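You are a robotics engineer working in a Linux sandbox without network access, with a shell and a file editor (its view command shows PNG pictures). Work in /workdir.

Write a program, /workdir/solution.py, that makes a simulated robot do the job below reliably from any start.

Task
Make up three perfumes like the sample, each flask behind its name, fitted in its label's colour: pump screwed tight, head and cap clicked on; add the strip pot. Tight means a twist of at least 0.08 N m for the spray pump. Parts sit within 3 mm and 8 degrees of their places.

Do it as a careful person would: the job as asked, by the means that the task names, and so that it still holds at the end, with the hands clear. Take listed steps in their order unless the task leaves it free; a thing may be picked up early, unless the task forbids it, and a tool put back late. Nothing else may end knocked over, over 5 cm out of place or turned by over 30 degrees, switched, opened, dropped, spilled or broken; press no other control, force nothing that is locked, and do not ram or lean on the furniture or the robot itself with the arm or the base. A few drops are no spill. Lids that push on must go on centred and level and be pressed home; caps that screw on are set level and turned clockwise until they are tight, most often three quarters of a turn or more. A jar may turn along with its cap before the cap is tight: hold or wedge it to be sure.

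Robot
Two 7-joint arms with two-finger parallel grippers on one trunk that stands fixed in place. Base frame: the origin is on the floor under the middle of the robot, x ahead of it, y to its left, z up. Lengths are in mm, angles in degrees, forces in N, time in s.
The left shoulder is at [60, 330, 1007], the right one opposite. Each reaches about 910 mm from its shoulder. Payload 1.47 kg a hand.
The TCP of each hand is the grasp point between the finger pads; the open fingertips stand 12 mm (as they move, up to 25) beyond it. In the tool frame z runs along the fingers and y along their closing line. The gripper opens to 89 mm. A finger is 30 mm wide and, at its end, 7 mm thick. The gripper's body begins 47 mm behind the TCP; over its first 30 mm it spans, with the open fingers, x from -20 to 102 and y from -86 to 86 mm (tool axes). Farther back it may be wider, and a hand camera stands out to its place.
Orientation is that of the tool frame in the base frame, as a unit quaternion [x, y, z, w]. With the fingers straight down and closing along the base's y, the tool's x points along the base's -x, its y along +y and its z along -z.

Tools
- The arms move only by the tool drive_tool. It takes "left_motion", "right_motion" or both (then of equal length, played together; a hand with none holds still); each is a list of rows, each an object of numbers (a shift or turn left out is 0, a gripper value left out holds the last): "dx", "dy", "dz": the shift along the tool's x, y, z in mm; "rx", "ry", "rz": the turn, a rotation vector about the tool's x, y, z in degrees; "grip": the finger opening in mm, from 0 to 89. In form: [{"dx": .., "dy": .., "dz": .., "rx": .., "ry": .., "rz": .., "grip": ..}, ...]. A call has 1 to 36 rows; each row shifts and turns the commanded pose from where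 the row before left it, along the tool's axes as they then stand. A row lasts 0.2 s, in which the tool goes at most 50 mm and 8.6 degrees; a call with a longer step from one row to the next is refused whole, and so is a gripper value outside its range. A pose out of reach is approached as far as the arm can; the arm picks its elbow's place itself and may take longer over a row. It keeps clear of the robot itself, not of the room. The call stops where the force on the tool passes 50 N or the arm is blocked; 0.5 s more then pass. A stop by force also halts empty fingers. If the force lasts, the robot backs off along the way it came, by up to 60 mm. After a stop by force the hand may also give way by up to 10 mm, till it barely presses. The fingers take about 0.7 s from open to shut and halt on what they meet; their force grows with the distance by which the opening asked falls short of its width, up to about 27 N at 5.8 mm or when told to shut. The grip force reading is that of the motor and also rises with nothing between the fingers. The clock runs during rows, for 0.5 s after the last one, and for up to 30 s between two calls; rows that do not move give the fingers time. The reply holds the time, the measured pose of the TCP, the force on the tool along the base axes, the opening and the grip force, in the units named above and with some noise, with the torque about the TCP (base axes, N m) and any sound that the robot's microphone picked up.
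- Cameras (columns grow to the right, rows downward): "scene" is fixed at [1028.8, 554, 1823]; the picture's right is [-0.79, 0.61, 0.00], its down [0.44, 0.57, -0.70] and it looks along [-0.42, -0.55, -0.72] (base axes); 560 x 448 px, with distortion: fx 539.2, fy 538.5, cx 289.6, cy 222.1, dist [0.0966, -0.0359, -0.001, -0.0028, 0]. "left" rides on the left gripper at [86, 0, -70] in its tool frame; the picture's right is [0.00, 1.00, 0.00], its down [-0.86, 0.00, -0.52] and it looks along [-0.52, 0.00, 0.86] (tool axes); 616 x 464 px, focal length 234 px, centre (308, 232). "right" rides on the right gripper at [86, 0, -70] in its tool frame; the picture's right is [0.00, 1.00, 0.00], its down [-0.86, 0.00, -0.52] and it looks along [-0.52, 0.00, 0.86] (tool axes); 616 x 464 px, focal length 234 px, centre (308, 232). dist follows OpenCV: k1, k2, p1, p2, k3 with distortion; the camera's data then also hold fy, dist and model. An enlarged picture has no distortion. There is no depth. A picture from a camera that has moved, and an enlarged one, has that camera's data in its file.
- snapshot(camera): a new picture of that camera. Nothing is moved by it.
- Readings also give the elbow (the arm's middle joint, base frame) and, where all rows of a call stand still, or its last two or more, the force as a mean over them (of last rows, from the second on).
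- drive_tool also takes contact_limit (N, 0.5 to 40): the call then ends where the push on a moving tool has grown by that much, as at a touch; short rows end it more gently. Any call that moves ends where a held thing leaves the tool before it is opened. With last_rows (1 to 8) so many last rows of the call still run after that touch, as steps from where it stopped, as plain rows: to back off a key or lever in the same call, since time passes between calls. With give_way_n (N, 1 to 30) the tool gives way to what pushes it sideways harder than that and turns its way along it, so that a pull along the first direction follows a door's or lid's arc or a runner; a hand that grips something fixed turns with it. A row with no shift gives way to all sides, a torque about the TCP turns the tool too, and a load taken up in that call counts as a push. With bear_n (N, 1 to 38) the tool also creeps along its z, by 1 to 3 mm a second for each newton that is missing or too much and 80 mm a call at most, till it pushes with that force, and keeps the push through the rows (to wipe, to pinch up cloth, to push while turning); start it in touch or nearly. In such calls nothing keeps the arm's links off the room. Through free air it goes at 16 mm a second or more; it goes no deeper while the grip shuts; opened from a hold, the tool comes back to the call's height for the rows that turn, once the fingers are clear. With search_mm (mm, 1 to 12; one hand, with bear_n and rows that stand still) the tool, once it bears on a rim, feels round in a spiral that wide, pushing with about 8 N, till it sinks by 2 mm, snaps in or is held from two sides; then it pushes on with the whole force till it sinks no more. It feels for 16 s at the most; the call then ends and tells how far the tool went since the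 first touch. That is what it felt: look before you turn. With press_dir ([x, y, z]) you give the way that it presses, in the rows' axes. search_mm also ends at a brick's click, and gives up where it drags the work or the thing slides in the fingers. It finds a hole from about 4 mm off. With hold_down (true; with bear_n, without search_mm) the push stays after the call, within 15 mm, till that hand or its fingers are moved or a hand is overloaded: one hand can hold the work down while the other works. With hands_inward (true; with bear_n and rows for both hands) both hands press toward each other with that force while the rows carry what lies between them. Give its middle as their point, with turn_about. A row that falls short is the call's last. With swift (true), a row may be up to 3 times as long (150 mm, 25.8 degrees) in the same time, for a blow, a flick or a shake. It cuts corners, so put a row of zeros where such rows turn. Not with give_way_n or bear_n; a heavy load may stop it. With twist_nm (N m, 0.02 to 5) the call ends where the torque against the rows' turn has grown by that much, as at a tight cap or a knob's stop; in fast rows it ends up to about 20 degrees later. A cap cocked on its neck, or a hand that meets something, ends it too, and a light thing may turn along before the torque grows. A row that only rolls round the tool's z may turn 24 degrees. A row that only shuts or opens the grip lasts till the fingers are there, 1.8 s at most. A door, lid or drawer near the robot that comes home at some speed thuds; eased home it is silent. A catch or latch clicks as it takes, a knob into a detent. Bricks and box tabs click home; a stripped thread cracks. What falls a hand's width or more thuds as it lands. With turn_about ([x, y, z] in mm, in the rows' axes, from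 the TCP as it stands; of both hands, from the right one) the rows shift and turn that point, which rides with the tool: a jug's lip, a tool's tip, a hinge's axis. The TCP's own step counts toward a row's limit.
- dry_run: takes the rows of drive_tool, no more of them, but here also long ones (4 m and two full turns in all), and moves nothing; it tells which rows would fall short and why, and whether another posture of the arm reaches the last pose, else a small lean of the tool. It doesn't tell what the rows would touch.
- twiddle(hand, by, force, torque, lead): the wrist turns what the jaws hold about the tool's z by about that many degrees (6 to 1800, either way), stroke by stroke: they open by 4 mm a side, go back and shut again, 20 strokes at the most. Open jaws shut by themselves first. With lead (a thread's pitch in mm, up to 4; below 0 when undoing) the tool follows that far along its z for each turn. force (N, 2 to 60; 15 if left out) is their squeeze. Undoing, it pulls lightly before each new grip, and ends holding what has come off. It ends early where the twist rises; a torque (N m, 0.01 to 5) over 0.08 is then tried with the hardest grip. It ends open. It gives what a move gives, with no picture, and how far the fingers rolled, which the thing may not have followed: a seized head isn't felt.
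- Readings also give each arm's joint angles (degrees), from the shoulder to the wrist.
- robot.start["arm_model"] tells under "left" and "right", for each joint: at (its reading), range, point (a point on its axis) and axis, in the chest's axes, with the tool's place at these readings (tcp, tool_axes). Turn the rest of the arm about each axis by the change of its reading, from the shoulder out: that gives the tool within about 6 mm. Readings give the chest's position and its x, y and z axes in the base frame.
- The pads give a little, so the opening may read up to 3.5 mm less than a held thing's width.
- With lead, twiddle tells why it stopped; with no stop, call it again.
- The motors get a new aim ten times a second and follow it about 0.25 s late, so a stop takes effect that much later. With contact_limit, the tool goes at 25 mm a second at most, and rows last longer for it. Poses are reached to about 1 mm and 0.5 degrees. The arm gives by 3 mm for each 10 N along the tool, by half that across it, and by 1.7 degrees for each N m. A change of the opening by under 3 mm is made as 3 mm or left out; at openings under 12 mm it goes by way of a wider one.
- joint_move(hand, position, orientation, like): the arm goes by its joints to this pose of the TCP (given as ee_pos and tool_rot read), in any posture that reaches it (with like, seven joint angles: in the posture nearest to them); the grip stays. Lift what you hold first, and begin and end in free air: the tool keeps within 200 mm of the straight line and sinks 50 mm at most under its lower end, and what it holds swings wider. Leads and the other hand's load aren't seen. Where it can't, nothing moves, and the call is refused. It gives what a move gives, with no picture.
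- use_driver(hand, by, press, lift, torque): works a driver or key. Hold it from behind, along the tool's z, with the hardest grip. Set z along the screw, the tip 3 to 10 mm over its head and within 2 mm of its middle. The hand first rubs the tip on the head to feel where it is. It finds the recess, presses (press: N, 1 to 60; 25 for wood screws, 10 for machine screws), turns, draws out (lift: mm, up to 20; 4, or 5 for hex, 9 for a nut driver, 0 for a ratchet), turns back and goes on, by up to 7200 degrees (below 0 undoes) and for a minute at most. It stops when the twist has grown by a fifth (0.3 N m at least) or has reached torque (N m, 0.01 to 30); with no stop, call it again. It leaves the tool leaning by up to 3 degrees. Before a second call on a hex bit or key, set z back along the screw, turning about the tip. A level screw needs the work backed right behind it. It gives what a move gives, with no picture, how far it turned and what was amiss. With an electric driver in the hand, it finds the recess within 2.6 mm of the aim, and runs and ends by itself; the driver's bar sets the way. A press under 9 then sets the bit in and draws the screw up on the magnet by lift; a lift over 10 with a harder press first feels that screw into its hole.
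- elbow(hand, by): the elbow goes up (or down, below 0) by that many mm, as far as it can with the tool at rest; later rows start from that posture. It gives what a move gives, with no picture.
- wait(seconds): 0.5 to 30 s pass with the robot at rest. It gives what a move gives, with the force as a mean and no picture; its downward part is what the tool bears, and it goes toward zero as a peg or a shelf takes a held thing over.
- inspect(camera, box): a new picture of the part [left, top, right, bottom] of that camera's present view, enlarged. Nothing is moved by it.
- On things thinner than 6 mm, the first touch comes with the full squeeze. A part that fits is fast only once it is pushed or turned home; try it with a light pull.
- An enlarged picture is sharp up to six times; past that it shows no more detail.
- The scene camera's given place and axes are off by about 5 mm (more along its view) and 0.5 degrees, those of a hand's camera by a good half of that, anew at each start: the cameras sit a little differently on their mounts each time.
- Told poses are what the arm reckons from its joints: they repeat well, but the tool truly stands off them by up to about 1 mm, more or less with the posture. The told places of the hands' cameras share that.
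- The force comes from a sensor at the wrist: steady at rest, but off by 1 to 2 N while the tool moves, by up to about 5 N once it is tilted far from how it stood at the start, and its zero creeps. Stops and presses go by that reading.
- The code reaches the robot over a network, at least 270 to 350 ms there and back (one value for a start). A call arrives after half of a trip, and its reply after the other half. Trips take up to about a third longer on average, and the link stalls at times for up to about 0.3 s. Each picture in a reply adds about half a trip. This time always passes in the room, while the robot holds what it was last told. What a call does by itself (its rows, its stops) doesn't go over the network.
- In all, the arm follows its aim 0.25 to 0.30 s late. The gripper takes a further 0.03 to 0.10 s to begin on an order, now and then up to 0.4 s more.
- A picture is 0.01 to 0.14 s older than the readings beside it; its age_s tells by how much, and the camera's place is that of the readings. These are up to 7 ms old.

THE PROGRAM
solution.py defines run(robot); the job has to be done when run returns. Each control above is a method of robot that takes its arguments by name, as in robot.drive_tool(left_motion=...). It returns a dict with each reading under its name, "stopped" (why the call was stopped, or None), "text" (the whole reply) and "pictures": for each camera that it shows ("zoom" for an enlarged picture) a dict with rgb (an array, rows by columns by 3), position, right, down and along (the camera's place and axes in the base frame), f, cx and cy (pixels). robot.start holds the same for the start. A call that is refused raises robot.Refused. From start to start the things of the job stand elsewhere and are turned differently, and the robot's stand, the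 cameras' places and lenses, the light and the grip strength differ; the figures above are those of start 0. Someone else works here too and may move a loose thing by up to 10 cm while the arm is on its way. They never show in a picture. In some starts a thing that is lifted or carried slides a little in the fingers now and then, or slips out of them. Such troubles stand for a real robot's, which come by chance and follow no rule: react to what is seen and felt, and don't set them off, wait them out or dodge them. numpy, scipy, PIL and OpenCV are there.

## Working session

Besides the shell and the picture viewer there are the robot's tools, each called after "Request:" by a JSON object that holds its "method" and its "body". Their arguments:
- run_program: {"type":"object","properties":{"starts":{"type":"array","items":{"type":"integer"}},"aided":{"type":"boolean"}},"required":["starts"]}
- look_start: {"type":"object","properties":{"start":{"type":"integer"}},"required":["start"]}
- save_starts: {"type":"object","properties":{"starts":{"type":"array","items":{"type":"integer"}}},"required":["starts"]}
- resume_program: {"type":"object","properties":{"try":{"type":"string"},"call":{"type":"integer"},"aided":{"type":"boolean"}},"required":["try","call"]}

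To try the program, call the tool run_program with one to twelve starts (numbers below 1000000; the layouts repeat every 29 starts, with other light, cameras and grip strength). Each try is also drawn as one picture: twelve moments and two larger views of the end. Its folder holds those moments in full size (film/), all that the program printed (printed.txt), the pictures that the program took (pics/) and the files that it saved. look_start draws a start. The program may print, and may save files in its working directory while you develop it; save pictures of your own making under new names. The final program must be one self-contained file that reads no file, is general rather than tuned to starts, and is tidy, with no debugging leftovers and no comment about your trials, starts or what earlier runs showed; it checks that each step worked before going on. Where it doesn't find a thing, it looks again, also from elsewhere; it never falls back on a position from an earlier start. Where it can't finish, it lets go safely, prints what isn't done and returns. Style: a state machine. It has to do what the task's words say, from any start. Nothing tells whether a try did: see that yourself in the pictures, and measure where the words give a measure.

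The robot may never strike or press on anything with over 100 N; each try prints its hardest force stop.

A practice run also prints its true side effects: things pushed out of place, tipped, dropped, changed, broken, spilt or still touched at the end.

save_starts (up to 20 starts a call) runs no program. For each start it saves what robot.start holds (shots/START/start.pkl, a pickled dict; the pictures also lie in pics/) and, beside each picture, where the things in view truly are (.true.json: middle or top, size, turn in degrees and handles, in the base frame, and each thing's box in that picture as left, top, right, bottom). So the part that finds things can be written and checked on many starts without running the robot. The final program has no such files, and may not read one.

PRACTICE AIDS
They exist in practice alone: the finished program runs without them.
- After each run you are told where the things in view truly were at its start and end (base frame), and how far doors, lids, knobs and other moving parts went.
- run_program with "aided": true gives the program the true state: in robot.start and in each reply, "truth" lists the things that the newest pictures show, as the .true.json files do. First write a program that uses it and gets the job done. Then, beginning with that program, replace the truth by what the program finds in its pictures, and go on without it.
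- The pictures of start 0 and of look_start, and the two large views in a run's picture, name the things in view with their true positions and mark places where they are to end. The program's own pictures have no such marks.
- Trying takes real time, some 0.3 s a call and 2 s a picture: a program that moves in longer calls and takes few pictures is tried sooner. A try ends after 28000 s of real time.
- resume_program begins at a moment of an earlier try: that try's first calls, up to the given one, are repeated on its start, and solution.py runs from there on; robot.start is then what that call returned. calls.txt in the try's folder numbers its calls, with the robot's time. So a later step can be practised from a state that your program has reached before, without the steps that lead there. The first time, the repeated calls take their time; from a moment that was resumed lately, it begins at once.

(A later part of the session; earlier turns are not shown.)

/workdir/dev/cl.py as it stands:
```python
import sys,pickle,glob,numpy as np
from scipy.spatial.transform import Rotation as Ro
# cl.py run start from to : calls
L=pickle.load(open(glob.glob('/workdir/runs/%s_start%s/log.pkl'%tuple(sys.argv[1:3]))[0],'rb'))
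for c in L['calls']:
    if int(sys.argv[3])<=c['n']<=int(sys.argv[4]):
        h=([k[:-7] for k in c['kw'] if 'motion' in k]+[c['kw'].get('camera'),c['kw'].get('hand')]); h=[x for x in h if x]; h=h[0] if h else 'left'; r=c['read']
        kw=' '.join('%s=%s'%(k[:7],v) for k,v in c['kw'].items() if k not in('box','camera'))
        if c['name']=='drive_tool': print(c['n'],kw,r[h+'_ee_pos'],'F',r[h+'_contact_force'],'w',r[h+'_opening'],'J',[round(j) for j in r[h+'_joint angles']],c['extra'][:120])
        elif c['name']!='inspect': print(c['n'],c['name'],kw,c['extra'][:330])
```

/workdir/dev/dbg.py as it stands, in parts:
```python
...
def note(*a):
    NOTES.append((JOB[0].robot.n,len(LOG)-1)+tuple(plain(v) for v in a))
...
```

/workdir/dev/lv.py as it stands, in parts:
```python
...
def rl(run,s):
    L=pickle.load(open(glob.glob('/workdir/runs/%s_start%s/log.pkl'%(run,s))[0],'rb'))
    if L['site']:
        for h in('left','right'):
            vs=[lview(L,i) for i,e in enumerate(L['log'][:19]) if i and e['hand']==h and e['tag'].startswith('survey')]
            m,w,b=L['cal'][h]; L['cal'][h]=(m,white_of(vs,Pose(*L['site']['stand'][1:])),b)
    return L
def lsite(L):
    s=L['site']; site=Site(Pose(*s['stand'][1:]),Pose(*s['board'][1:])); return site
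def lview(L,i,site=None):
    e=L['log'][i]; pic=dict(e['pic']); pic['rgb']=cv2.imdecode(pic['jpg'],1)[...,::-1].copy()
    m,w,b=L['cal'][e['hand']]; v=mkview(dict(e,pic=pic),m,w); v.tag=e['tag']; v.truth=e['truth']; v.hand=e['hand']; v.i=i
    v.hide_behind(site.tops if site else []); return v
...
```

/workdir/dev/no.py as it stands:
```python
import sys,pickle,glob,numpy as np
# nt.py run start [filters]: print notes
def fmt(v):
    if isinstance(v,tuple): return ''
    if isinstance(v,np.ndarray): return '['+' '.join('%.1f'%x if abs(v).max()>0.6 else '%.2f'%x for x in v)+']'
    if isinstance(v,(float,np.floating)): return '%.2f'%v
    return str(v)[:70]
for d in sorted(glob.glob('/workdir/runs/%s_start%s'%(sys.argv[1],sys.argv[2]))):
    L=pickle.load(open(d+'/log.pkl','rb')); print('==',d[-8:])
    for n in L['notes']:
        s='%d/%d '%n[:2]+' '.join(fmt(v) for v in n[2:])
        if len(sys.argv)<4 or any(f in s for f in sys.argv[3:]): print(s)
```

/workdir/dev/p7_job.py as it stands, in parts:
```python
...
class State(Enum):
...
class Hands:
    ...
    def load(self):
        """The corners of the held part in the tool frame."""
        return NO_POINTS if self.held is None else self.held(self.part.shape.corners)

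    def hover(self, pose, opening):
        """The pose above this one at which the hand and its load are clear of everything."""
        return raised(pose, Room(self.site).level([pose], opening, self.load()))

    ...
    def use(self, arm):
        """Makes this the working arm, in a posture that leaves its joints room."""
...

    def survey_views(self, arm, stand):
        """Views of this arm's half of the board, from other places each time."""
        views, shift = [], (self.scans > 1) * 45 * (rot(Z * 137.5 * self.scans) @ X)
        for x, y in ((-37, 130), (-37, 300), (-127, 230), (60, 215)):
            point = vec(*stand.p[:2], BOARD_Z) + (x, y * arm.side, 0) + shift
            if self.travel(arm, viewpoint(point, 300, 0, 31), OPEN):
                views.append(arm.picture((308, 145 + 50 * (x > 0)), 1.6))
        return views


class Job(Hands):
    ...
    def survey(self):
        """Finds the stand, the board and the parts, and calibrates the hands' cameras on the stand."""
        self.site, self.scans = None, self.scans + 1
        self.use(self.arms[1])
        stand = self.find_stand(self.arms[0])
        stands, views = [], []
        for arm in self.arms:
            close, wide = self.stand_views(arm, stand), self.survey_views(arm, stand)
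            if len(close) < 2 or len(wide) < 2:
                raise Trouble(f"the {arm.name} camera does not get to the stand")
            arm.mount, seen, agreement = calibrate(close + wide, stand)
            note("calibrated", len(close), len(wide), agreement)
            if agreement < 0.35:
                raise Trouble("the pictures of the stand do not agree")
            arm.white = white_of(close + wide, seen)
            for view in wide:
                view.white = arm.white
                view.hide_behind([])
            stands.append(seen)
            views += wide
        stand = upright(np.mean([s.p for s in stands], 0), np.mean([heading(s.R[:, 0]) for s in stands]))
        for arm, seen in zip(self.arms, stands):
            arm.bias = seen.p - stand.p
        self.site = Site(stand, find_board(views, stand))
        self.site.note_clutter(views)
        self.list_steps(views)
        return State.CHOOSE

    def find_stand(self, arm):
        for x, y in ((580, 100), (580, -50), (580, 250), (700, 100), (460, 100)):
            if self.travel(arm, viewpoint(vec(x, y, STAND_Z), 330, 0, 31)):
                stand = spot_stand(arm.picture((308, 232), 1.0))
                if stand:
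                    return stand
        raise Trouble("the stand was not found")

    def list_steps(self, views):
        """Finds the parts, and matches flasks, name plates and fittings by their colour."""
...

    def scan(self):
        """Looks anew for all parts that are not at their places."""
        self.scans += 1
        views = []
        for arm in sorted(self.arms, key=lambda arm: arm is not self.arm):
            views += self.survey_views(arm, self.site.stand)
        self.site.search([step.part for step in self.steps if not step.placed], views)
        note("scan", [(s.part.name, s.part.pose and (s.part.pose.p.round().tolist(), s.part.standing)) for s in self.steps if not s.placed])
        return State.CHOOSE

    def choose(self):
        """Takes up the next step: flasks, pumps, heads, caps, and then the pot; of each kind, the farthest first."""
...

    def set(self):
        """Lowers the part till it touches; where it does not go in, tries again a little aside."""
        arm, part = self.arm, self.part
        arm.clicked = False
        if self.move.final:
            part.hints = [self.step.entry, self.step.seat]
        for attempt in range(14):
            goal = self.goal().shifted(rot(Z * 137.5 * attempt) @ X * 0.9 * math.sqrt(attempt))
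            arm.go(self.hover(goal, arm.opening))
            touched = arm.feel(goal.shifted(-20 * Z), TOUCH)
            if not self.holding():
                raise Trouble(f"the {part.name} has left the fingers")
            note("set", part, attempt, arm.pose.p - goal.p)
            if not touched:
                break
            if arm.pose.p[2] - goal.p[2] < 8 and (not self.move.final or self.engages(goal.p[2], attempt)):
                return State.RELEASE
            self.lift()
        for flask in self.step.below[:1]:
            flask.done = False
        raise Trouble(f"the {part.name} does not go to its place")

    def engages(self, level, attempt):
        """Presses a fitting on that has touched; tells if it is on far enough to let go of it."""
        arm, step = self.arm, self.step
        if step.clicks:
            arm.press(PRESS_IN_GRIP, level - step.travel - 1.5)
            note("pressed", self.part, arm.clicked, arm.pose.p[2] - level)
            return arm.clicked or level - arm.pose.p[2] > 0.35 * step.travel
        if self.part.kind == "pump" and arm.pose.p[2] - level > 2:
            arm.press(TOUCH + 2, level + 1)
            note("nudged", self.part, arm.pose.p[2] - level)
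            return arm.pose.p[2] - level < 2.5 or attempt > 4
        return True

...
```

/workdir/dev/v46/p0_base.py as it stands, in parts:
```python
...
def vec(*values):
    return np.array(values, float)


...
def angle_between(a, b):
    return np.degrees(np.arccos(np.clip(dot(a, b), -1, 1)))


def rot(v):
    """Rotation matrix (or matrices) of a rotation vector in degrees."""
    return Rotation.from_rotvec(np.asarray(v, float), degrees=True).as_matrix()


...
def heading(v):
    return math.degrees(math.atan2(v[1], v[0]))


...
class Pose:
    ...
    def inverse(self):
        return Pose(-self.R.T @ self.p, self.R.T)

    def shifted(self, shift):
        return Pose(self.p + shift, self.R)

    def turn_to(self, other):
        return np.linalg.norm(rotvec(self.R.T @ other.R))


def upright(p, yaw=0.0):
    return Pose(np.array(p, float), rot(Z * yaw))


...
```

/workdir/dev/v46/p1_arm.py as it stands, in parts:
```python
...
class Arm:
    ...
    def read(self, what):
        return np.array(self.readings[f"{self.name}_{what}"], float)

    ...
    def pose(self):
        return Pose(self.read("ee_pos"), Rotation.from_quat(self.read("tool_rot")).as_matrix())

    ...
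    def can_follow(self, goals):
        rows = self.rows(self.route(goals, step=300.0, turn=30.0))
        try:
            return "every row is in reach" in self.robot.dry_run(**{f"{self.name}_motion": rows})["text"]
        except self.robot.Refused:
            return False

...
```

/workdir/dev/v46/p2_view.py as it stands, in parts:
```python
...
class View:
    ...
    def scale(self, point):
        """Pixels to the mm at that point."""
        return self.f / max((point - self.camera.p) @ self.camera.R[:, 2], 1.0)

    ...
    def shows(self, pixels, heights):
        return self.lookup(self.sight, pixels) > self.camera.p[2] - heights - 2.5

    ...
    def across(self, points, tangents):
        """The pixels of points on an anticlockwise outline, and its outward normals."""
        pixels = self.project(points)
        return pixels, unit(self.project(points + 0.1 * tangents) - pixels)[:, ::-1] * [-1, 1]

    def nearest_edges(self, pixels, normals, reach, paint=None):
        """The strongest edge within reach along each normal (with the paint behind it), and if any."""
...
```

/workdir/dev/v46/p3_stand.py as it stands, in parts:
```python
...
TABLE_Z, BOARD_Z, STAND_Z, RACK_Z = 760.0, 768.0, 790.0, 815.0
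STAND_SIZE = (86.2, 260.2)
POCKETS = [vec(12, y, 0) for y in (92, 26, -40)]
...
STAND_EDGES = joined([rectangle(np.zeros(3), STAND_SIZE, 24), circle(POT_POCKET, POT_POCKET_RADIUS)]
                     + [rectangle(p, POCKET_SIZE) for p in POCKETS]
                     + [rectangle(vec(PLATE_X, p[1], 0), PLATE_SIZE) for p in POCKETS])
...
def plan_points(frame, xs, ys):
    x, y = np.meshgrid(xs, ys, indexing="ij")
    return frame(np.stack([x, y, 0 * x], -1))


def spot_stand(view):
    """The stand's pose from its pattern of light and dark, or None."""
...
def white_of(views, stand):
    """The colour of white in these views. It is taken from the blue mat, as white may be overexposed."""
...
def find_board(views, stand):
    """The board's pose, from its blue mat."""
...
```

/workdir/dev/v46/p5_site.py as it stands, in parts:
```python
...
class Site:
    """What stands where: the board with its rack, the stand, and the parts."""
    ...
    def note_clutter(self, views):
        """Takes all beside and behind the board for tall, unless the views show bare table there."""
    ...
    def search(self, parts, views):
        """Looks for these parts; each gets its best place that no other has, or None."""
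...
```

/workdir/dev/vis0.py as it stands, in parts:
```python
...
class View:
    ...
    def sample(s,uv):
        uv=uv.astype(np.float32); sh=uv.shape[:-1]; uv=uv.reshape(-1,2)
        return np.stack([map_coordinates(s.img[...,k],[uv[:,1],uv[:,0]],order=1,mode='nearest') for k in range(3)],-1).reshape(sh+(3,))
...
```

View /workdir/v/m.png

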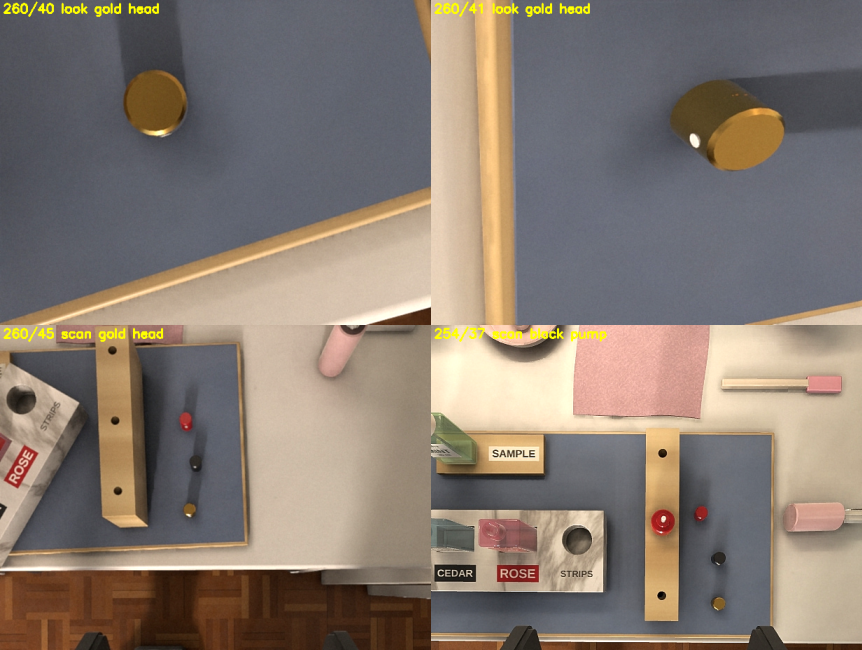

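```bash
cd /workdir/dev; python3 no.py 036 260 'red pump' | head -20 | cut -c1-135;  python3 cl.py 036 260 258 276 | cut -c1-150; python3 cl.py 036 254 255 263 | cut -c1-130
```

```text
== start260
252/37 look red pump 0.98 [-0.29 -0.46 -0.00] 
255/37 plan red pump 0 r3.4 0/86>0/-31 w21
256/38 there red pump 0.86 [0.08 0.34 -0.02] 1.00 
258/39 there red pump 0.82 [0.37 0.17 -0.03] 1.00 
259/39 grip red pump 21.30 21.40
263/39 set red pump 0 [0.6 -0.1 2.2]
265/39 nudged red pump -0.51
275/39 stroke red pump 149.95 149.95 None [-0.20 0.10 0.03] [0.9 -1.5 1.1]
279/39 stroke red pump 149.95 299.91 None [-0.08 0.06 0.03] [0.50 0.00 0.00]
283/39 stroke red pump 149.86 449.77 None [-0.10 0.03 0.03] [0.50 0.30 0.10]
287/39 stroke red pump 149.95 599.72 None [-0.05 0.01 0.02] [0.20 -0.30 0.10]
291/39 stroke red pump 149.70 749.43 None [-0.13 0.00 0.01] [0.50 0.10 0.20]
295/39 stroke red pump 149.70 899.13 None [-0.05 -0.03 0.02] [0.9 -0.1 0.0]
299/39 stroke red pump 150.21 1049.33 None [-0.03 -0.04 0.03] [-0.1 0.5 3.4]
303/39 stroke red pump 37.55 1086.88 stopped in row 6 (left hand): the torque grew by the amount asked; the [-0.03 0.03 0.01] [1.0 -0.5
307/39 stroke red pump 15.35 1102.23 stopped in row 4 (left hand): the torque grew by the amount asked; the [-0.09 0.01 -0.05] [1.4 -1.
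259 right_m=1 [615.7, -140.5, 844.3] F [0.1, -0.3, -0.1] w 21.3 J [26, 30, -8, 97, 5, 53, -90] 
260 dry_run right_m=5 every row is in reach
261 right_m=18 [605.2, 9.8, 926.0] F [-0.4, 0.2, -0.1] w 21.3 J [46, 39, -22, 72, 14, 73, 25] 
262 right_m=1 [604.4, 9.9, 925.1] F [0.0, -0.2, -0.6] w 21.3 J [46, 39, -22, 72, 14, 72, 25] 
263 right_m=33 contact=4.0 [604.7, 10.1, 865.9] F [-0.3, -0.4, 0.2] w 21.3 J [47, 42, -22, 77, 17, 65, 23] stopped in row 26 (right hand): the force o
264 right_m=1 [604.6, 10.0, 863.2] F [-0.3, -0.3, -0.7] w 21.3 J [47, 42, -22, 77, 17, 64, 23] 
265 right_m=1 [604.6, 10.1, 863.2] F [0.0, -0.4, -0.2] w 21.3 J [47, 42, -22, 77, 17, 64, 23] 
266 right_m=1 [604.7, 10.1, 863.2] F [0.0, -0.3, -0.6] w 29.6 J [47, 42, -22, 77, 17, 64, 23] 
267 right_m=2 [604.3, 9.5, 886.7] F [-0.3, -0.2, -0.7] w 29.6 J [47, 40, -23, 76, 16, 67, 24] 
268 dry_run right_m=3 every row is in reach
269 right_m=20 [339.1, -469.6, 1081.1] F [-0.4, -0.5, 0.0] w 29.6 J [31, -46, -37, 126, -26, 92, 2] 
270 dry_run left_mo=9 every row is in reach
271 dry_run left_mo=3 every row is in reach
272 left_mo=21 [605.3, 9.6, 882.2] F [0.6, -0.3, 0.0] w 29.6 J [36, 36, -7, 80, 4, 64, 73] 
273 left_mo=6 contact=5.0 [605.2, 9.8, 859.2] F [0.1, -0.2, 0.0] w 29.6 J [36, 38, -7, 82, 5, 61, 73] 
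274 left_mo=1 [605.4, 9.8, 859.7] F [0.4, -0.2, 0.3] w 21.7 J [36, 38, -7, 82, 5, 61, 73] 
275 left_mo=19 twist_n=0.15 [605.4, 9.4, 859.1] F [0.9, -1.5, 1.1] w 21.7 J [16, 39, 21, 82, -15, 62, -66] 
276 left_mo=1 [605.4, 10.3, 859.2] F [0.0, 0.1, -0.1] w 29.6 J [15, 39, 21, 82, -15, 62, -66] 
255 right_m=1 [712.4, -26.1, 873.8] F [0.0, 1.2, -0.3] w 21.1 J [8, 46, 28, 75, -38, 49, 48] 
256 right_m=1 [713.2, -25.4, 873.4] F [0.3, 0.8, -0.8] w 29.2 J [9, 46, 28, 75, -38, 49, 48] 
257 right_m=2 [712.9, -25.5, 894.8] F [0.3, 0.6, -0.8] w 29.2 J [9, 45, 28, 74, -37, 52, 46] heard: thud, thud
258 dry_run right_m=8 every row is in reach
259 dry_run right_m=4 every row is in reach
260 right_m=12 [704.4, -25.9, 884.3] F [-0.2, -0.4, -0.2] w 29.2 J [-6, 57, 50, 65, -32, 62, -38] 
261 right_m=5 contact=5.0 [704.5, -25.6, 864.1] F [-0.4, -0.2, -0.1] w 29.2 J [-6, 58, 50, 66, -33, 60, -38] 
262 right_m=1 [704.5, -25.7, 866.1] F [-0.7, -0.2, 2.7] w 0.0 J [-6, 58, 50, 66, -32, 60, -38] 
263 right_m=1 [705.1, -26.1, 866.7] F [-0.3, -1.1, 2.7] w 7.5 J [-6, 58, 50, 67, -33, 59, -38] 
```

```bash
cd /workdir/dev; mkdir -p v47; cp p[0-9]*.py v47/; python3 - <<'E'
import pickle,glob,numpy as np
H=[]
for d in sorted(glob.glob('/workdir/runs/0[23]*_start*/log.pkl')):
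    L=pickle.load(open(d,'rb')); seq=[]; final=True
    for n in L['notes']+[(0,0,'plan','x',0,'')]:
        if n[2]=='plan':
            if seq and final:
                H.append(seq[-1])
                if len(seq)>2 or seq[-1]>2.5: print(d.split('/')[3],seq)
            seq=[]; final='REST' not in n[5]
        if n[2]=='set' and 'pump' in n[3]: seq.append(round(float(n[5][2]),1))
        if n[2]=='nudged': seq[-1]=round(float(n[4]),1)
print(len(H),np.percentile(H,[0,2,10,50,90,98]))
E
sed -n 31,155p p3_stand.py
```

```text
022_start28 [3.9, 47.1, 0.3]
035_start32 [7.1, 7.2, 7.1, 7.3, 7.1, 7.0]
036_start254 [35.1, 7.1, 7.1, 7.5, 6.3, 7.3]
239 [-2.    -0.824 -0.42   0.     0.5    2.2  ]

def joined(pieces):
    return tuple(np.vstack(arrays) for arrays in zip(*pieces))


STAND_EDGES = joined([rectangle(np.zeros(3), STAND_SIZE, 24), circle(POT_POCKET, POT_POCKET_RADIUS)]
                     + [rectangle(p, POCKET_SIZE) for p in POCKETS]
                     + [rectangle(vec(PLATE_X, p[1], 0), PLATE_SIZE) for p in POCKETS])


def fit_edges(views, pose, edges_of, spread, reaches, axes=np.eye(3)):
    """Moves a pose till its edges lie on those in the pictures.

    edges_of(view, pose) lists (paint, points, tangents) in the thing's own frame. spread tells how
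    far it may shift along and turn about the axes, and reaches how far each round looks for edges.
    """
    def moved(values):
        return Pose(pose.p + axes @ values[:3], rot(axes @ values[3:]) @ pose.R)

    values = np.zeros(6)
    for reach in reaches:
        now, matches = moved(values), []
        for view in views:
            scale = view.scale(now.p)
            for paint, points, tangents in edges_of(view, now):
                pixels, normals = view.across(now(points), tangents @ now.R.T)
                edges, found = view.nearest_edges(pixels, normals, max(reach * scale, 1.5), paint)
                found &= view.shows(edges, now(points)[:, 2])
                matches.append((view, points[found], edges[found], normals[found] / scale))

        def misfit(trial):
            at = moved(trial)
            errors = np.concatenate([[]] + [((v.project(at(p)) - q) * n).sum(1) for v, p, q, n in matches])
            return np.r_[softened(errors, max(reach / 4, 0.25)), 0.7 * trial / spread]

        values = least_squares(misfit, values, x_scale=spread, max_nfev=10).x
    return moved(values)


def plan_points(frame, xs, ys):
    x, y = np.meshgrid(xs, ys, indexing="ij")
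    return frame(np.stack([x, y, 0 * x], -1))


def spot_stand(view):
    """The stand's pose from its pattern of light and dark, or None."""
    x, y = np.meshgrid(np.arange(-54, 55, 2.0), np.arange(-142, 143, 2.0), indexing="ij")

    def within(centre, size):
        return (abs(x - centre[0]) < size[0] / 2) & (abs(y - centre[1]) < size[1] / 2)

    pattern = within((0, 0), STAND_SIZE).astype(np.float32)
    for p in POCKETS:
        pattern[within(p, POCKET_SIZE) | within((PLATE_X, p[1]), PLATE_SIZE)] = 0.25
    pattern[np.hypot(x - POT_POCKET[0], y - POT_POCKET[1]) < POT_POCKET_RADIUS] = 0.25
    grey = view.smooth.mean(2)
    best, pose = 0.6, None
    for yaw in range(-45, 46, 3):
        frame = upright([view.camera.p[0], view.camera.p[1], STAND_Z], yaw)
        grid = plan_points(frame, np.arange(-150, 350, 2.0), np.arange(-450, 450, 2.0))
        match = cv2.matchTemplate(view.lookup(grey, view.project(grid)), pattern, cv2.TM_CCOEFF_NORMED)
        i, j = np.unravel_index(match.argmax(), match.shape)
        if match[i, j] > best:
            best, pose = match[i, j], upright(grid[i + x.shape[0] // 2, j + x.shape[1] // 2], yaw)
    return pose


def calibrate(views, stand):
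    """Fits the camera's mount and the stand's pose to the stand's edges in several views.

    Returns both, with the share of the edges that then agree with the pictures.
    """
    points, tangents = STAND_EDGES
    guess = np.r_[np.zeros(6), stand.p, heading(stand.R[:, 0])]
    expected = np.r_[np.zeros(6), guess[6:8], STAND_Z, guess[9]]
    spread = vec(4, 4, 4, 0.5, 0.5, 0.5, 50, 50, 0.1, 10)

    def apply(values):
        for view in views:
            view.remount(values[:6])
        return upright(values[6:9], values[9])

    for reach in (16, 12, 8, 5, 3, 2, 2):
        stand = apply(guess)
        matches = []
        for view in views:
            pixels, normals = view.across(stand(points), tangents @ stand.R.T)
            pixels, found = view.nearest_edges(pixels, normals, reach)
            matches.append((view, points[found], pixels[found], normals[found]))

        def misfit(values):
            pose = apply(values)
            errors = np.concatenate([((v.project(pose(p)) - q) * n).sum(1) for v, p, q, n in matches])
            return np.r_[softened(errors, reach / 5), (values - expected) / spread]

        fit = least_squares(misfit, guess, x_scale=spread, max_nfev=12)
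        guess = fit.x
    return guess[:6], apply(guess), np.sum(abs(fit.fun) < 0.6) / (len(points) * len(views))


def white_of(views, stand):
    """The colour of white in these views. It is taken from the blue mat, as white may be overexposed."""
    points = plan_points(stand.shifted((BOARD_Z - STAND_Z) * Z), np.arange(-80, 125, 5.0), np.arange(-300, 301, 5.0))
    colours = np.vstack([view.lookup(view.smooth, view.project(points.reshape(-1, 3))) for view in views])
    colours = colours[colours.min(1) > 0]
    order = np.argsort(colours[:, 2] / colours[:, 0])
    return np.median(colours[order[int(0.7 * len(order)):int(0.9 * len(order))]], 0) / MAT_COLOUR


def find_board(views, stand):
    """The board's pose, from its blue mat."""
    xs, ys = np.arange(-260, 260, 2.0), np.arange(-520, 520, 2.0)
    x, y = np.meshgrid(np.arange(-130, 131, 2.0), np.arange(-332, 333, 2.0), indexing="ij")
    pattern = np.where((abs(x) < MAT_SIZE[0] / 2) & (abs(y) < MAT_SIZE[1] / 2), 1, -3).astype(np.float32)
    best, board = -math.inf, None
    for yaw in heading(stand.R[:, 0]) + np.arange(-10, 11, 2):
        grid = plan_points(upright([*stand.p[:2], BOARD_Z], yaw), xs, ys)
        mat = np.mean([view.lookup(view.paints["mat"], view.project(grid)) for view in views], 0)
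        match = cv2.matchTemplate(mat, pattern, cv2.TM_CCORR)
        i, j = np.unravel_index(match.argmax(), match.shape)
        if match[i, j] > best:
            best, board = match[i, j], upright(grid[i + x.shape[0] // 2, j + x.shape[1] // 2], yaw)
    points, tangents = rectangle(np.zeros(3), MAT_SIZE, 40)
    spread = vec(9, 9, 1e-3, 1e-4, 1e-4, 2)
    return fit_edges(views, board, lambda view, pose: [("mat", points, tangents)], spread, (5, 3, 2))
```

```bash
cd /workdir/dev
python3 - <<'E'
def rep(a,b):
    global s
    assert s.count(a)==1,(a,s.count(a))
    s=s.replace(a,b)
s=open('p3_stand.py').read()
rep('''def calibrate(views, stand):''','''def stand_likeness(views, stand):
    """The share of the stand's edges in sight that the views show, lengthwise or across, whichever is less."""
    points, tangents = STAND_EDGES
    shown, in_sight = np.zeros((2, len(points)))
    for view in views:
        pixels, normals = view.across(stand(points), tangents @ stand.R.T)
        seen = view.shows(pixels, stand(points)[:, 2] + 2)
        shown += seen & view.nearest_edges(pixels, normals, max(1.2 * view.scale(stand.p), 1.5))[1]
        in_sight += seen
    return np.min((shown @ tangents[:, :2] ** 2) / (in_sight @ tangents[:, :2] ** 2 + 1))


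def calibrate(views, stand):''')
open('p3_stand.py','w').write(s)
E
cat > t43.py <<'E'
from lv import *
import multiprocessing as mp
def one(d):
    run,s=d.split('/')[-1].split('_start'); L=rl(run,s)
    if not L['site']: return []
    site=lsite(L); out=[]; grp=[]
    for i,e in enumerate(L['log']+[dict(tag='x')]):
        if e['tag'].startswith('scan') and len(grp)<8: grp.append(i); continue
        if len(grp)>3 and len(out)<3:
            vs=[lview(L,k,site) for k in grp]
            out.append((run,s,grp[0],[round(float(stand_likeness(vs,site.stand.shifted(sh))),2) for sh in (0*X,2*X,2*Y,4*X,4*Y,20*X,22*Y,66*Y)]))
        grp=[]
    return out
if __name__=='__main__':
    R=sum(mp.Pool(6).map(one,sorted(glob.glob('/workdir/runs/03[3456]_start*'))),[])
    A=np.array([r[3] for r in R]); print(len(A)); print(np.percentile(A,[0,5,50,95,100],axis=0))
    for r in sorted(R,key=lambda r:r[3][0])[:7]: print(r)
E
python3 t43.py
```

```text
61
[[0.07 0.07 0.08 0.07 0.06 0.09 0.12 0.07]
 [0.58 0.21 0.11 0.13 0.18 0.14 0.26 0.3 ]
 [0.87 0.42 0.21 0.26 0.25 0.22 0.33 0.46]
 [0.96 0.7  0.36 0.34 0.31 0.32 0.38 0.55]
 [0.99 0.77 0.55 0.38 0.34 0.39 0.39 0.61]]
('036', '260', 54, [0.07, 0.07, 0.08, 0.07, 0.06, 0.09, 0.12, 0.07])
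('036', '260', 43, [0.09, 0.11, 0.11, 0.1, 0.1, 0.12, 0.13, 0.09])
('036', '260', 63, [0.09, 0.1, 0.11, 0.11, 0.1, 0.11, 0.15, 0.07])
('033', '220', 54, [0.58, 0.77, 0.28, 0.29, 0.23, 0.39, 0.31, 0.3])
('033', '225', 67, [0.59, 0.65, 0.23, 0.27, 0.22, 0.37, 0.29, 0.38])
('034', '245', 81, [0.68, 0.72, 0.34, 0.27, 0.22, 0.3, 0.35, 0.45])
('033', '225', 49, [0.69, 0.72, 0.21, 0.29, 0.3, 0.38, 0.28, 0.43])
```

```bash
cd /workdir/dev
python3 - <<'E'
def rep(a,b):
    global s
    assert s.count(a)==1,(a,s.count(a))
    s=s.replace(a,b)
s=open('p3_stand.py').read()
rep('range(-45, 46, 3)','range(-180, 180, 3)')
rep('''def find_board(views, stand):
    """The board's pose, from its blue mat."""''','''def find_board(views, rough):
    """The board's pose near a rough one, from its blue mat."""''')
rep('''heading(stand.R[:, 0]) + np.arange(-10, 11, 2):
        grid = plan_points(upright([*stand.p[:2], BOARD_Z], yaw), xs, ys)''','''heading(rough.R[:, 0]) + np.arange(-10, 11, 2):
        grid = plan_points(upright(rough.p, yaw), xs, ys)''')
rep('''def white_of(views, stand):''','''def white_of(views, board):''')
rep('''plan_points(stand.shifted((BOARD_Z - STAND_Z) * Z), np.arange(-80, 125, 5.0), np.arange(-300, 301, 5.0))''',
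    '''plan_points(board, np.arange(-100, 101, 5.0), np.arange(-300, 301, 5.0))''')
rep('''STAND_SIZE = (86.2, 260.2)''','''STAND, STAND_SIZE = vec(-23, 0, STAND_Z - BOARD_Z), (86.2, 260.2)''')
open('p3_stand.py','w').write(s)

s=open('p7_job.py').read()
rep('''    def survey_views(self, arm, stand):''','''    def survey_views(self, arm, board):''')
rep('''        for x, y in ((-37, 130), (-37, 300), (-127, 230), (60, 215)):
            point = vec(*stand.p[:2], BOARD_Z) + (x, y * arm.side, 0) + shift''','''        for x, y in ((-60, 130), (-60, 300), (-150, 230), (37, 215)):
            point = board.p + (x, y * arm.side, 0) + shift''')
rep('''        self.site, self.scans = None, self.scans + 1
        self.use(self.arms[1])
        stand = self.find_stand(self.arms[0])
''','''        self.scans += 1
        self.use(self.arms[1])
        former, stand = self.site, self.find_stand(self.arms[0])
        board = former.board if self.steps else stand @ Pose(-STAND)
''')
rep('self.survey_views(arm, stand)','self.survey_views(arm, board)')
rep('white_of(close + wide, seen)','white_of(close + wide, board)')
rep('''        self.site = Site(stand, find_board(views, stand))
        self.site.note_clutter(views)
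        self.list_steps(views)
''','''        self.site = Site(stand, find_board(views, board))
        self.site.note_clutter(views)
        if self.steps:
            self.follow_stand(former, views)
        else:
            self.list_steps(views)
''')
rep('''    def scan(self):
        """Looks anew for all parts that are not at their places."""
''','''    def follow_stand(self, former, views):
        """Carries the steps over from the former site: the stand has been moved, with all that is on it."""
        moved = self.site.stand @ former.stand.inverse()
        placed = [step.part for step in self.steps if step.placed]
        for part in placed:
            part.pose = moved @ part.pose
        for step in self.steps:
            step.entry, step.seat = moved @ step.entry, moved @ step.seat
            step.part.hints = [moved @ hint for hint in step.part.hints]
        self.site.parts = former.parts
        self.site.search([part for part in former.parts if part not in placed], views)
        note("moved", self.site.stand.p - former.stand.p, heading(moved.R[:, 0]), self.arms[0].bias)

    def scan(self):
        """Checks that the stand has not been moved, and looks anew for all parts that are not at their places."""
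''')
rep('''            views += self.survey_views(arm, self.site.stand)
''','''            views += self.survey_views(arm, self.site.board)
''')
rep('''for s in self.steps if not s.placed])
        return State.CHOOSE
''','''for s in self.steps if not s.placed])
        note("stand", stand_likeness(views, self.site.stand))
        return State.CHOOSE if stand_likeness(views, self.site.stand) > 0.55 else State.SURVEY
''')
rep('''    def set(self):
        """Lowers the part till it touches; where it does not go in, tries again a little aside."""
''','''    def attempts(self):
        """Poses of the hand to set the part down with: as planned, and then a little aside.

        A pump may have swivelled between the pads so that its tube misses, so it is also tried tilted.
        """
        arm, held, pump = self.arm, self.held, self.part.kind == "pump"
        for pitch, k in itertools.product((0, 7, -7, 14, -14, 21, -21) if pump else (0,), range(5 if pump else 14)):
            self.held = Pose(held.p, rot(Y * pitch) @ held.R)
            goal = self.goal().shifted(rot(Z * 137.5 * k) @ X * 0.9 * math.sqrt(k))
            if not pitch or arm.can_follow([self.hover(goal, arm.opening), goal]):
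                yield goal
        self.held = held

    def set(self):
        """Lowers the part till it touches; where it does not go in, lifts it and tries again."""
''')
rep('''        for attempt in range(14):
            goal = self.goal().shifted(rot(Z * 137.5 * attempt) @ X * 0.9 * math.sqrt(attempt))
''','''        for goal in self.attempts():
''')
rep('note("set", part, attempt, arm','note("set", part, round(float(angle_between(goal.R[:, 2], -Z))), arm')
rep('self.engages(goal.p[2], attempt)','self.engages(goal.p[2])')
rep('def engages(self, level, attempt)','def engages(self, level)')
rep('return arm.pose.p[2] - level < 2.5 or attempt > 4','return arm.pose.p[2] - level < 3')
open('p7_job.py','w').write(s)
s=open('lv.py').read()
rep("white_of(vs,Pose(*L['site']['stand'][1:]))","white_of(vs,Pose(*L['site']['board'][1:]))")
open('lv.py','w').write(s)
E
cat > tilt.py <<'E'

def inject(job):
    """false in-hand pitch for pumps; a stale stand pose at two moments"""
    import random
    rng=random.Random(int(abs(job.readings['left_ee_pos'][0]*10+job.readings['right_ee_pos'][1]*1000))); seen=set()
    carry,choose=job.carry,job.choose; when=set(rng.sample(range(1,13),2))
    def carry2():
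        if job.part.kind=='pump' and job.part not in seen:
            seen.add(job.part); a=rng.choice([-1,1])*rng.uniform(5,18)
            job.held=Pose(job.held.p,rot(Y*a)@job.held.R); note('TILTED',job.part.name,a)
        return carry()
    def choose2():
        n=sum(s.done for s in job.steps)
        if n in when:
            when.discard(n); note('RESURVEY',n,job.arms[0].mount,job.arms[0].bias); return State.SURVEY
        return choose()
    job.carry,job.choose=carry2,choose2
E
./build.sh dbg.py tilt.py; cat > t44.py <<'E'
from lv import *
import multiprocessing as mp
def one(d):
    run,s=d.split('/')[-1].split('_start'); L=rl(run,s)
    p=spot_stand(lview(L,0)); q=Pose(*L['site']['stand'][1:])
    return (run,s,p and (round(np.linalg.norm(p.p-q.p)),round(p.turn_to(q))))
if __name__=='__main__':
    R=mp.Pool(6).map(one,sorted(glob.glob('/workdir/runs/03[03456]_start*')))
    print(len(R),[r for r in R if not r[2] or r[2][0]>9 or r[2][1]>4])
    L=rl('036',260)
    for i in range(43,51):
        t=time.time(); p=spot_stand(lview(L,i)); print(i,p and (p.p.round(),round(heading(p.R[:,0]))),'%.1fs'%(time.time()-t),end='; ')
E
python3 t44.py
```

```text
60 []
43 (array([412., -87., 790.]), -180) 0.7s; 44 (array([ 381., -377.,  790.]), -177) 0.7s; 45 (array([ 345., -308.,  790.]), -180) 0.7s; 46 (array([ 443., -264.,  790.]), -180) 0.7s; 47 (array([419., 126., 790.]), -180) 0.6s; 48 (array([384., 312., 790.]), -165) 0.6s; 49 (array([334., 292., 790.]), -180) 0.7s; 50 (array([474., 127., 790.]), -180) 0.7s; 
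```

```bash
cd /workdir/dev; ls; wc -l p*.py; cat build.sh final.sh; cat p3_stand.py
```

```text
a1.py
a2.py
a3.py
a4.py
build.sh
cal.pkl
cl.py
clr.py
dbg.py
drop.py
drop2.py
e1.py
e2.py
e3.py
e4.py
e5.py
e6.py
e7.py
e8.py
e9.py
fin.py
final.sh
final_v43.txt
final_v44.txt
ih.py
lib0.py
light.pkl
lv.py
mc.py
no.py
off.py
p0_base.py
p1_arm.py
p2_view.py
p3_stand.py
p4_things.py
p5_site.py
p6_plan.py
p7_job.py
peek.py
pr.py
sol_v2_dbg.txt
st.py
sta.py
t1.py
t10.py
t11.py
t12.py
t13.py
t14.py
t15.py
t16.py
t17.py
t18.py
t19.py
t2.py
t20.py
t21.py
t22.py
t23.py
t24.py
t25.py
t26.py
t27.py
t28.py
t29.py
t3.py
t30.py
t31.py
t32.py
t33.py
t34.py
t35.py
t36.py
t37.py
t38.py
t39.py
t4.py
t40.py
t41.py
t42.py
t43.py
t44.py
t5.py
t6.py
t7.py
t8.py
t9.py
tilt.py
unused.py
v3
v41
v43
v45
v46
v47
vis0.py
  104 p0_base.py
  245 p1_arm.py
  137 p2_view.py
  167 p3_stand.py
  185 p4_things.py
  124 p5_site.py
  273 p6_plan.py
  629 p7_job.py
   13 peek.py
   13 pr.py
 1890 total
#!/bin/bash
cd /workdir/dev; cat p[0-9]*.py "$@" > ../solution.py; python3 -m py_compile ../solution.py
#!/bin/sh
# the tidy build: modules without the logging lines
cd /workdir/dev && cat p[0-9]*.py | grep -v '^ *note(' > ../solution.py

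# ---------------------------------------------------------------- the stand

TABLE_Z, BOARD_Z, STAND_Z, RACK_Z = 760.0, 768.0, 790.0, 815.0
STAND, STAND_SIZE = vec(-23, 0, STAND_Z - BOARD_Z), (86.2, 260.2)
POCKETS = [vec(12, y, 0) for y in (92, 26, -40)]
POCKET_SIZE = (27.0, 39.2)
PLATE_X, PLATE_SIZE = -24.0, (17.6, 43.8)
POT_POCKET, POT_POCKET_RADIUS = vec(12, -102, 0), 15.6
BOARD_SIZE, MAT_SIZE, MAT_COLOUR = (235.0, 640.0), (227.0, 632.0), vec(0.41, 0.4625, 0.57)
RACK, RACK_SIZE = vec(0, -190, RACK_Z - BOARD_Z), (184.2, 32.2)
RACK_HOLES = np.outer((-68, 0, 68), X)
PLINTH, PLINTH_SIZE = vec(87.5, 0, 6), (44.0, 120.0)


def rectangle(centre, size, count=8):
    """Points and tangents along the sides of a level rectangle, anticlockwise from above."""
    run = np.linspace(-0.42, 0.42, count)[:, None]
    points, tangents = [], []
    for along, across in ((X * size[0], -Y * size[1]), (Y * size[1], X * size[0])):
        for side in (-1, 1):
            points.append(centre + run * along + side * across / 2)
            tangents.append(np.tile(side * unit(along), (count, 1)))
    return np.vstack(points), np.vstack(tangents)


def circle(centre, radius, count=24):
    a = np.linspace(0, 2 * math.pi, count, endpoint=False)
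    return centre + radius * np.c_[np.cos(a), np.sin(a), 0 * a], np.c_[-np.sin(a), np.cos(a), 0 * a]


def joined(pieces):
    return tuple(np.vstack(arrays) for arrays in zip(*pieces))


STAND_EDGES = joined([rectangle(np.zeros(3), STAND_SIZE, 24), circle(POT_POCKET, POT_POCKET_RADIUS)]
                     + [rectangle(p, POCKET_SIZE) for p in POCKETS]
                     + [rectangle(vec(PLATE_X, p[1], 0), PLATE_SIZE) for p in POCKETS])


def fit_edges(views, pose, edges_of, spread, reaches, axes=np.eye(3)):
    """Moves a pose till its edges lie on those in the pictures.

    edges_of(view, pose) lists (paint, points, tangents) in the thing's own frame. spread tells how
    far it may shift along and turn about the axes, and reaches how far each round looks for edges.
    """
    def moved(values):
        return Pose(pose.p + axes @ values[:3], rot(axes @ values[3:]) @ pose.R)

    values = np.zeros(6)
    for reach in reaches:
        now, matches = moved(values), []
        for view in views:
            scale = view.scale(now.p)
            for paint, points, tangents in edges_of(view, now):
                pixels, normals = view.across(now(points), tangents @ now.R.T)
                edges, found = view.nearest_edges(pixels, normals, max(reach * scale, 1.5), paint)
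                found &= view.shows(edges, now(points)[:, 2])
                matches.append((view, points[found], edges[found], normals[found] / scale))

        def misfit(trial):
            at = moved(trial)
            errors = np.concatenate([[]] + [((v.project(at(p)) - q) * n).sum(1) for v, p, q, n in matches])
            return np.r_[softened(errors, max(reach / 4, 0.25)), 0.7 * trial / spread]

        values = least_squares(misfit, values, x_scale=spread, max_nfev=10).x
    return moved(values)


def plan_points(frame, xs, ys):
    x, y = np.meshgrid(xs, ys, indexing="ij")
    return frame(np.stack([x, y, 0 * x], -1))


def spot_stand(view):
    """The stand's pose from its pattern of light and dark, or None."""
    x, y = np.meshgrid(np.arange(-54, 55, 2.0), np.arange(-142, 143, 2.0), indexing="ij")

    def within(centre, size):
        return (abs(x - centre[0]) < size[0] / 2) & (abs(y - centre[1]) < size[1] / 2)

    pattern = within((0, 0), STAND_SIZE).astype(np.float32)
    for p in POCKETS:
        pattern[within(p, POCKET_SIZE) | within((PLATE_X, p[1]), PLATE_SIZE)] = 0.25
    pattern[np.hypot(x - POT_POCKET[0], y - POT_POCKET[1]) < POT_POCKET_RADIUS] = 0.25
    grey = view.smooth.mean(2)
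    best, pose = 0.6, None
    for yaw in range(-180, 180, 3):
        frame = upright([view.camera.p[0], view.camera.p[1], STAND_Z], yaw)
        grid = plan_points(frame, np.arange(-150, 350, 2.0), np.arange(-450, 450, 2.0))
        match = cv2.matchTemplate(view.lookup(grey, view.project(grid)), pattern, cv2.TM_CCOEFF_NORMED)
        i, j = np.unravel_index(match.argmax(), match.shape)
        if match[i, j] > best:
            best, pose = match[i, j], upright(grid[i + x.shape[0] // 2, j + x.shape[1] // 2], yaw)
    return pose


def stand_likeness(views, stand):
    """The share of the stand's edges in sight that the views show, lengthwise or across, whichever is less."""
    points, tangents = STAND_EDGES
    shown, in_sight = np.zeros((2, len(points)))
    for view in views:
        pixels, normals = view.across(stand(points), tangents @ stand.R.T)
        seen = view.shows(pixels, stand(points)[:, 2] + 2)
        shown += seen & view.nearest_edges(pixels, normals, max(1.2 * view.scale(stand.p), 1.5))[1]
        in_sight += seen
    return np.min((shown @ tangents[:, :2] ** 2) / (in_sight @ tangents[:, :2] ** 2 + 1))


def calibrate(views, stand):
    """Fits the camera's mount and the stand's pose to the stand's edges in several views.

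    Returns both, with the share of the edges that then agree with the pictures.
    """
    points, tangents = STAND_EDGES
    guess = np.r_[np.zeros(6), stand.p, heading(stand.R[:, 0])]
    expected = np.r_[np.zeros(6), guess[6:8], STAND_Z, guess[9]]
    spread = vec(4, 4, 4, 0.5, 0.5, 0.5, 50, 50, 0.1, 10)

    def apply(values):
        for view in views:
            view.remount(values[:6])
        return upright(values[6:9], values[9])

    for reach in (16, 12, 8, 5, 3, 2, 2):
        stand = apply(guess)
        matches = []
        for view in views:
            pixels, normals = view.across(stand(points), tangents @ stand.R.T)
            pixels, found = view.nearest_edges(pixels, normals, reach)
            matches.append((view, points[found], pixels[found], normals[found]))

        def misfit(values):
            pose = apply(values)
            errors = np.concatenate([((v.project(pose(p)) - q) * n).sum(1) for v, p, q, n in matches])
            return np.r_[softened(errors, reach / 5), (values - expected) / spread]

        fit = least_squares(misfit, guess, x_scale=spread, max_nfev=12)
        guess = fit.x
    return guess[:6], apply(guess), np.sum(abs(fit.fun) < 0.6) / (len(points) * len(views))


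def white_of(views, board):
    """The colour of white in these views. It is taken from the blue mat, as white may be overexposed."""
    points = plan_points(board, np.arange(-100, 101, 5.0), np.arange(-300, 301, 5.0))
    colours = np.vstack([view.lookup(view.smooth, view.project(points.reshape(-1, 3))) for view in views])
    colours = colours[colours.min(1) > 0]
    order = np.argsort(colours[:, 2] / colours[:, 0])
    return np.median(colours[order[int(0.7 * len(order)):int(0.9 * len(order))]], 0) / MAT_COLOUR


def find_board(views, rough):
    """The board's pose near a rough one, from its blue mat."""
    xs, ys = np.arange(-260, 260, 2.0), np.arange(-520, 520, 2.0)
    x, y = np.meshgrid(np.arange(-130, 131, 2.0), np.arange(-332, 333, 2.0), indexing="ij")
    pattern = np.where((abs(x) < MAT_SIZE[0] / 2) & (abs(y) < MAT_SIZE[1] / 2), 1, -3).astype(np.float32)
    best, board = -math.inf, None
    for yaw in heading(rough.R[:, 0]) + np.arange(-10, 11, 2):
        grid = plan_points(upright(rough.p, yaw), xs, ys)
        mat = np.mean([view.lookup(view.paints["mat"], view.project(grid)) for view in views], 0)
        match = cv2.matchTemplate(mat, pattern, cv2.TM_CCORR)
        i, j = np.unravel_index(match.argmax(), match.shape)
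        if match[i, j] > best:
            best, board = match[i, j], upright(grid[i + x.shape[0] // 2, j + x.shape[1] // 2], yaw)
    points, tangents = rectangle(np.zeros(3), MAT_SIZE, 40)
    spread = vec(9, 9, 1e-3, 1e-4, 1e-4, 2)
    return fit_edges(views, board, lambda view, pose: [("mat", points, tangents)], spread, (5, 3, 2))
```

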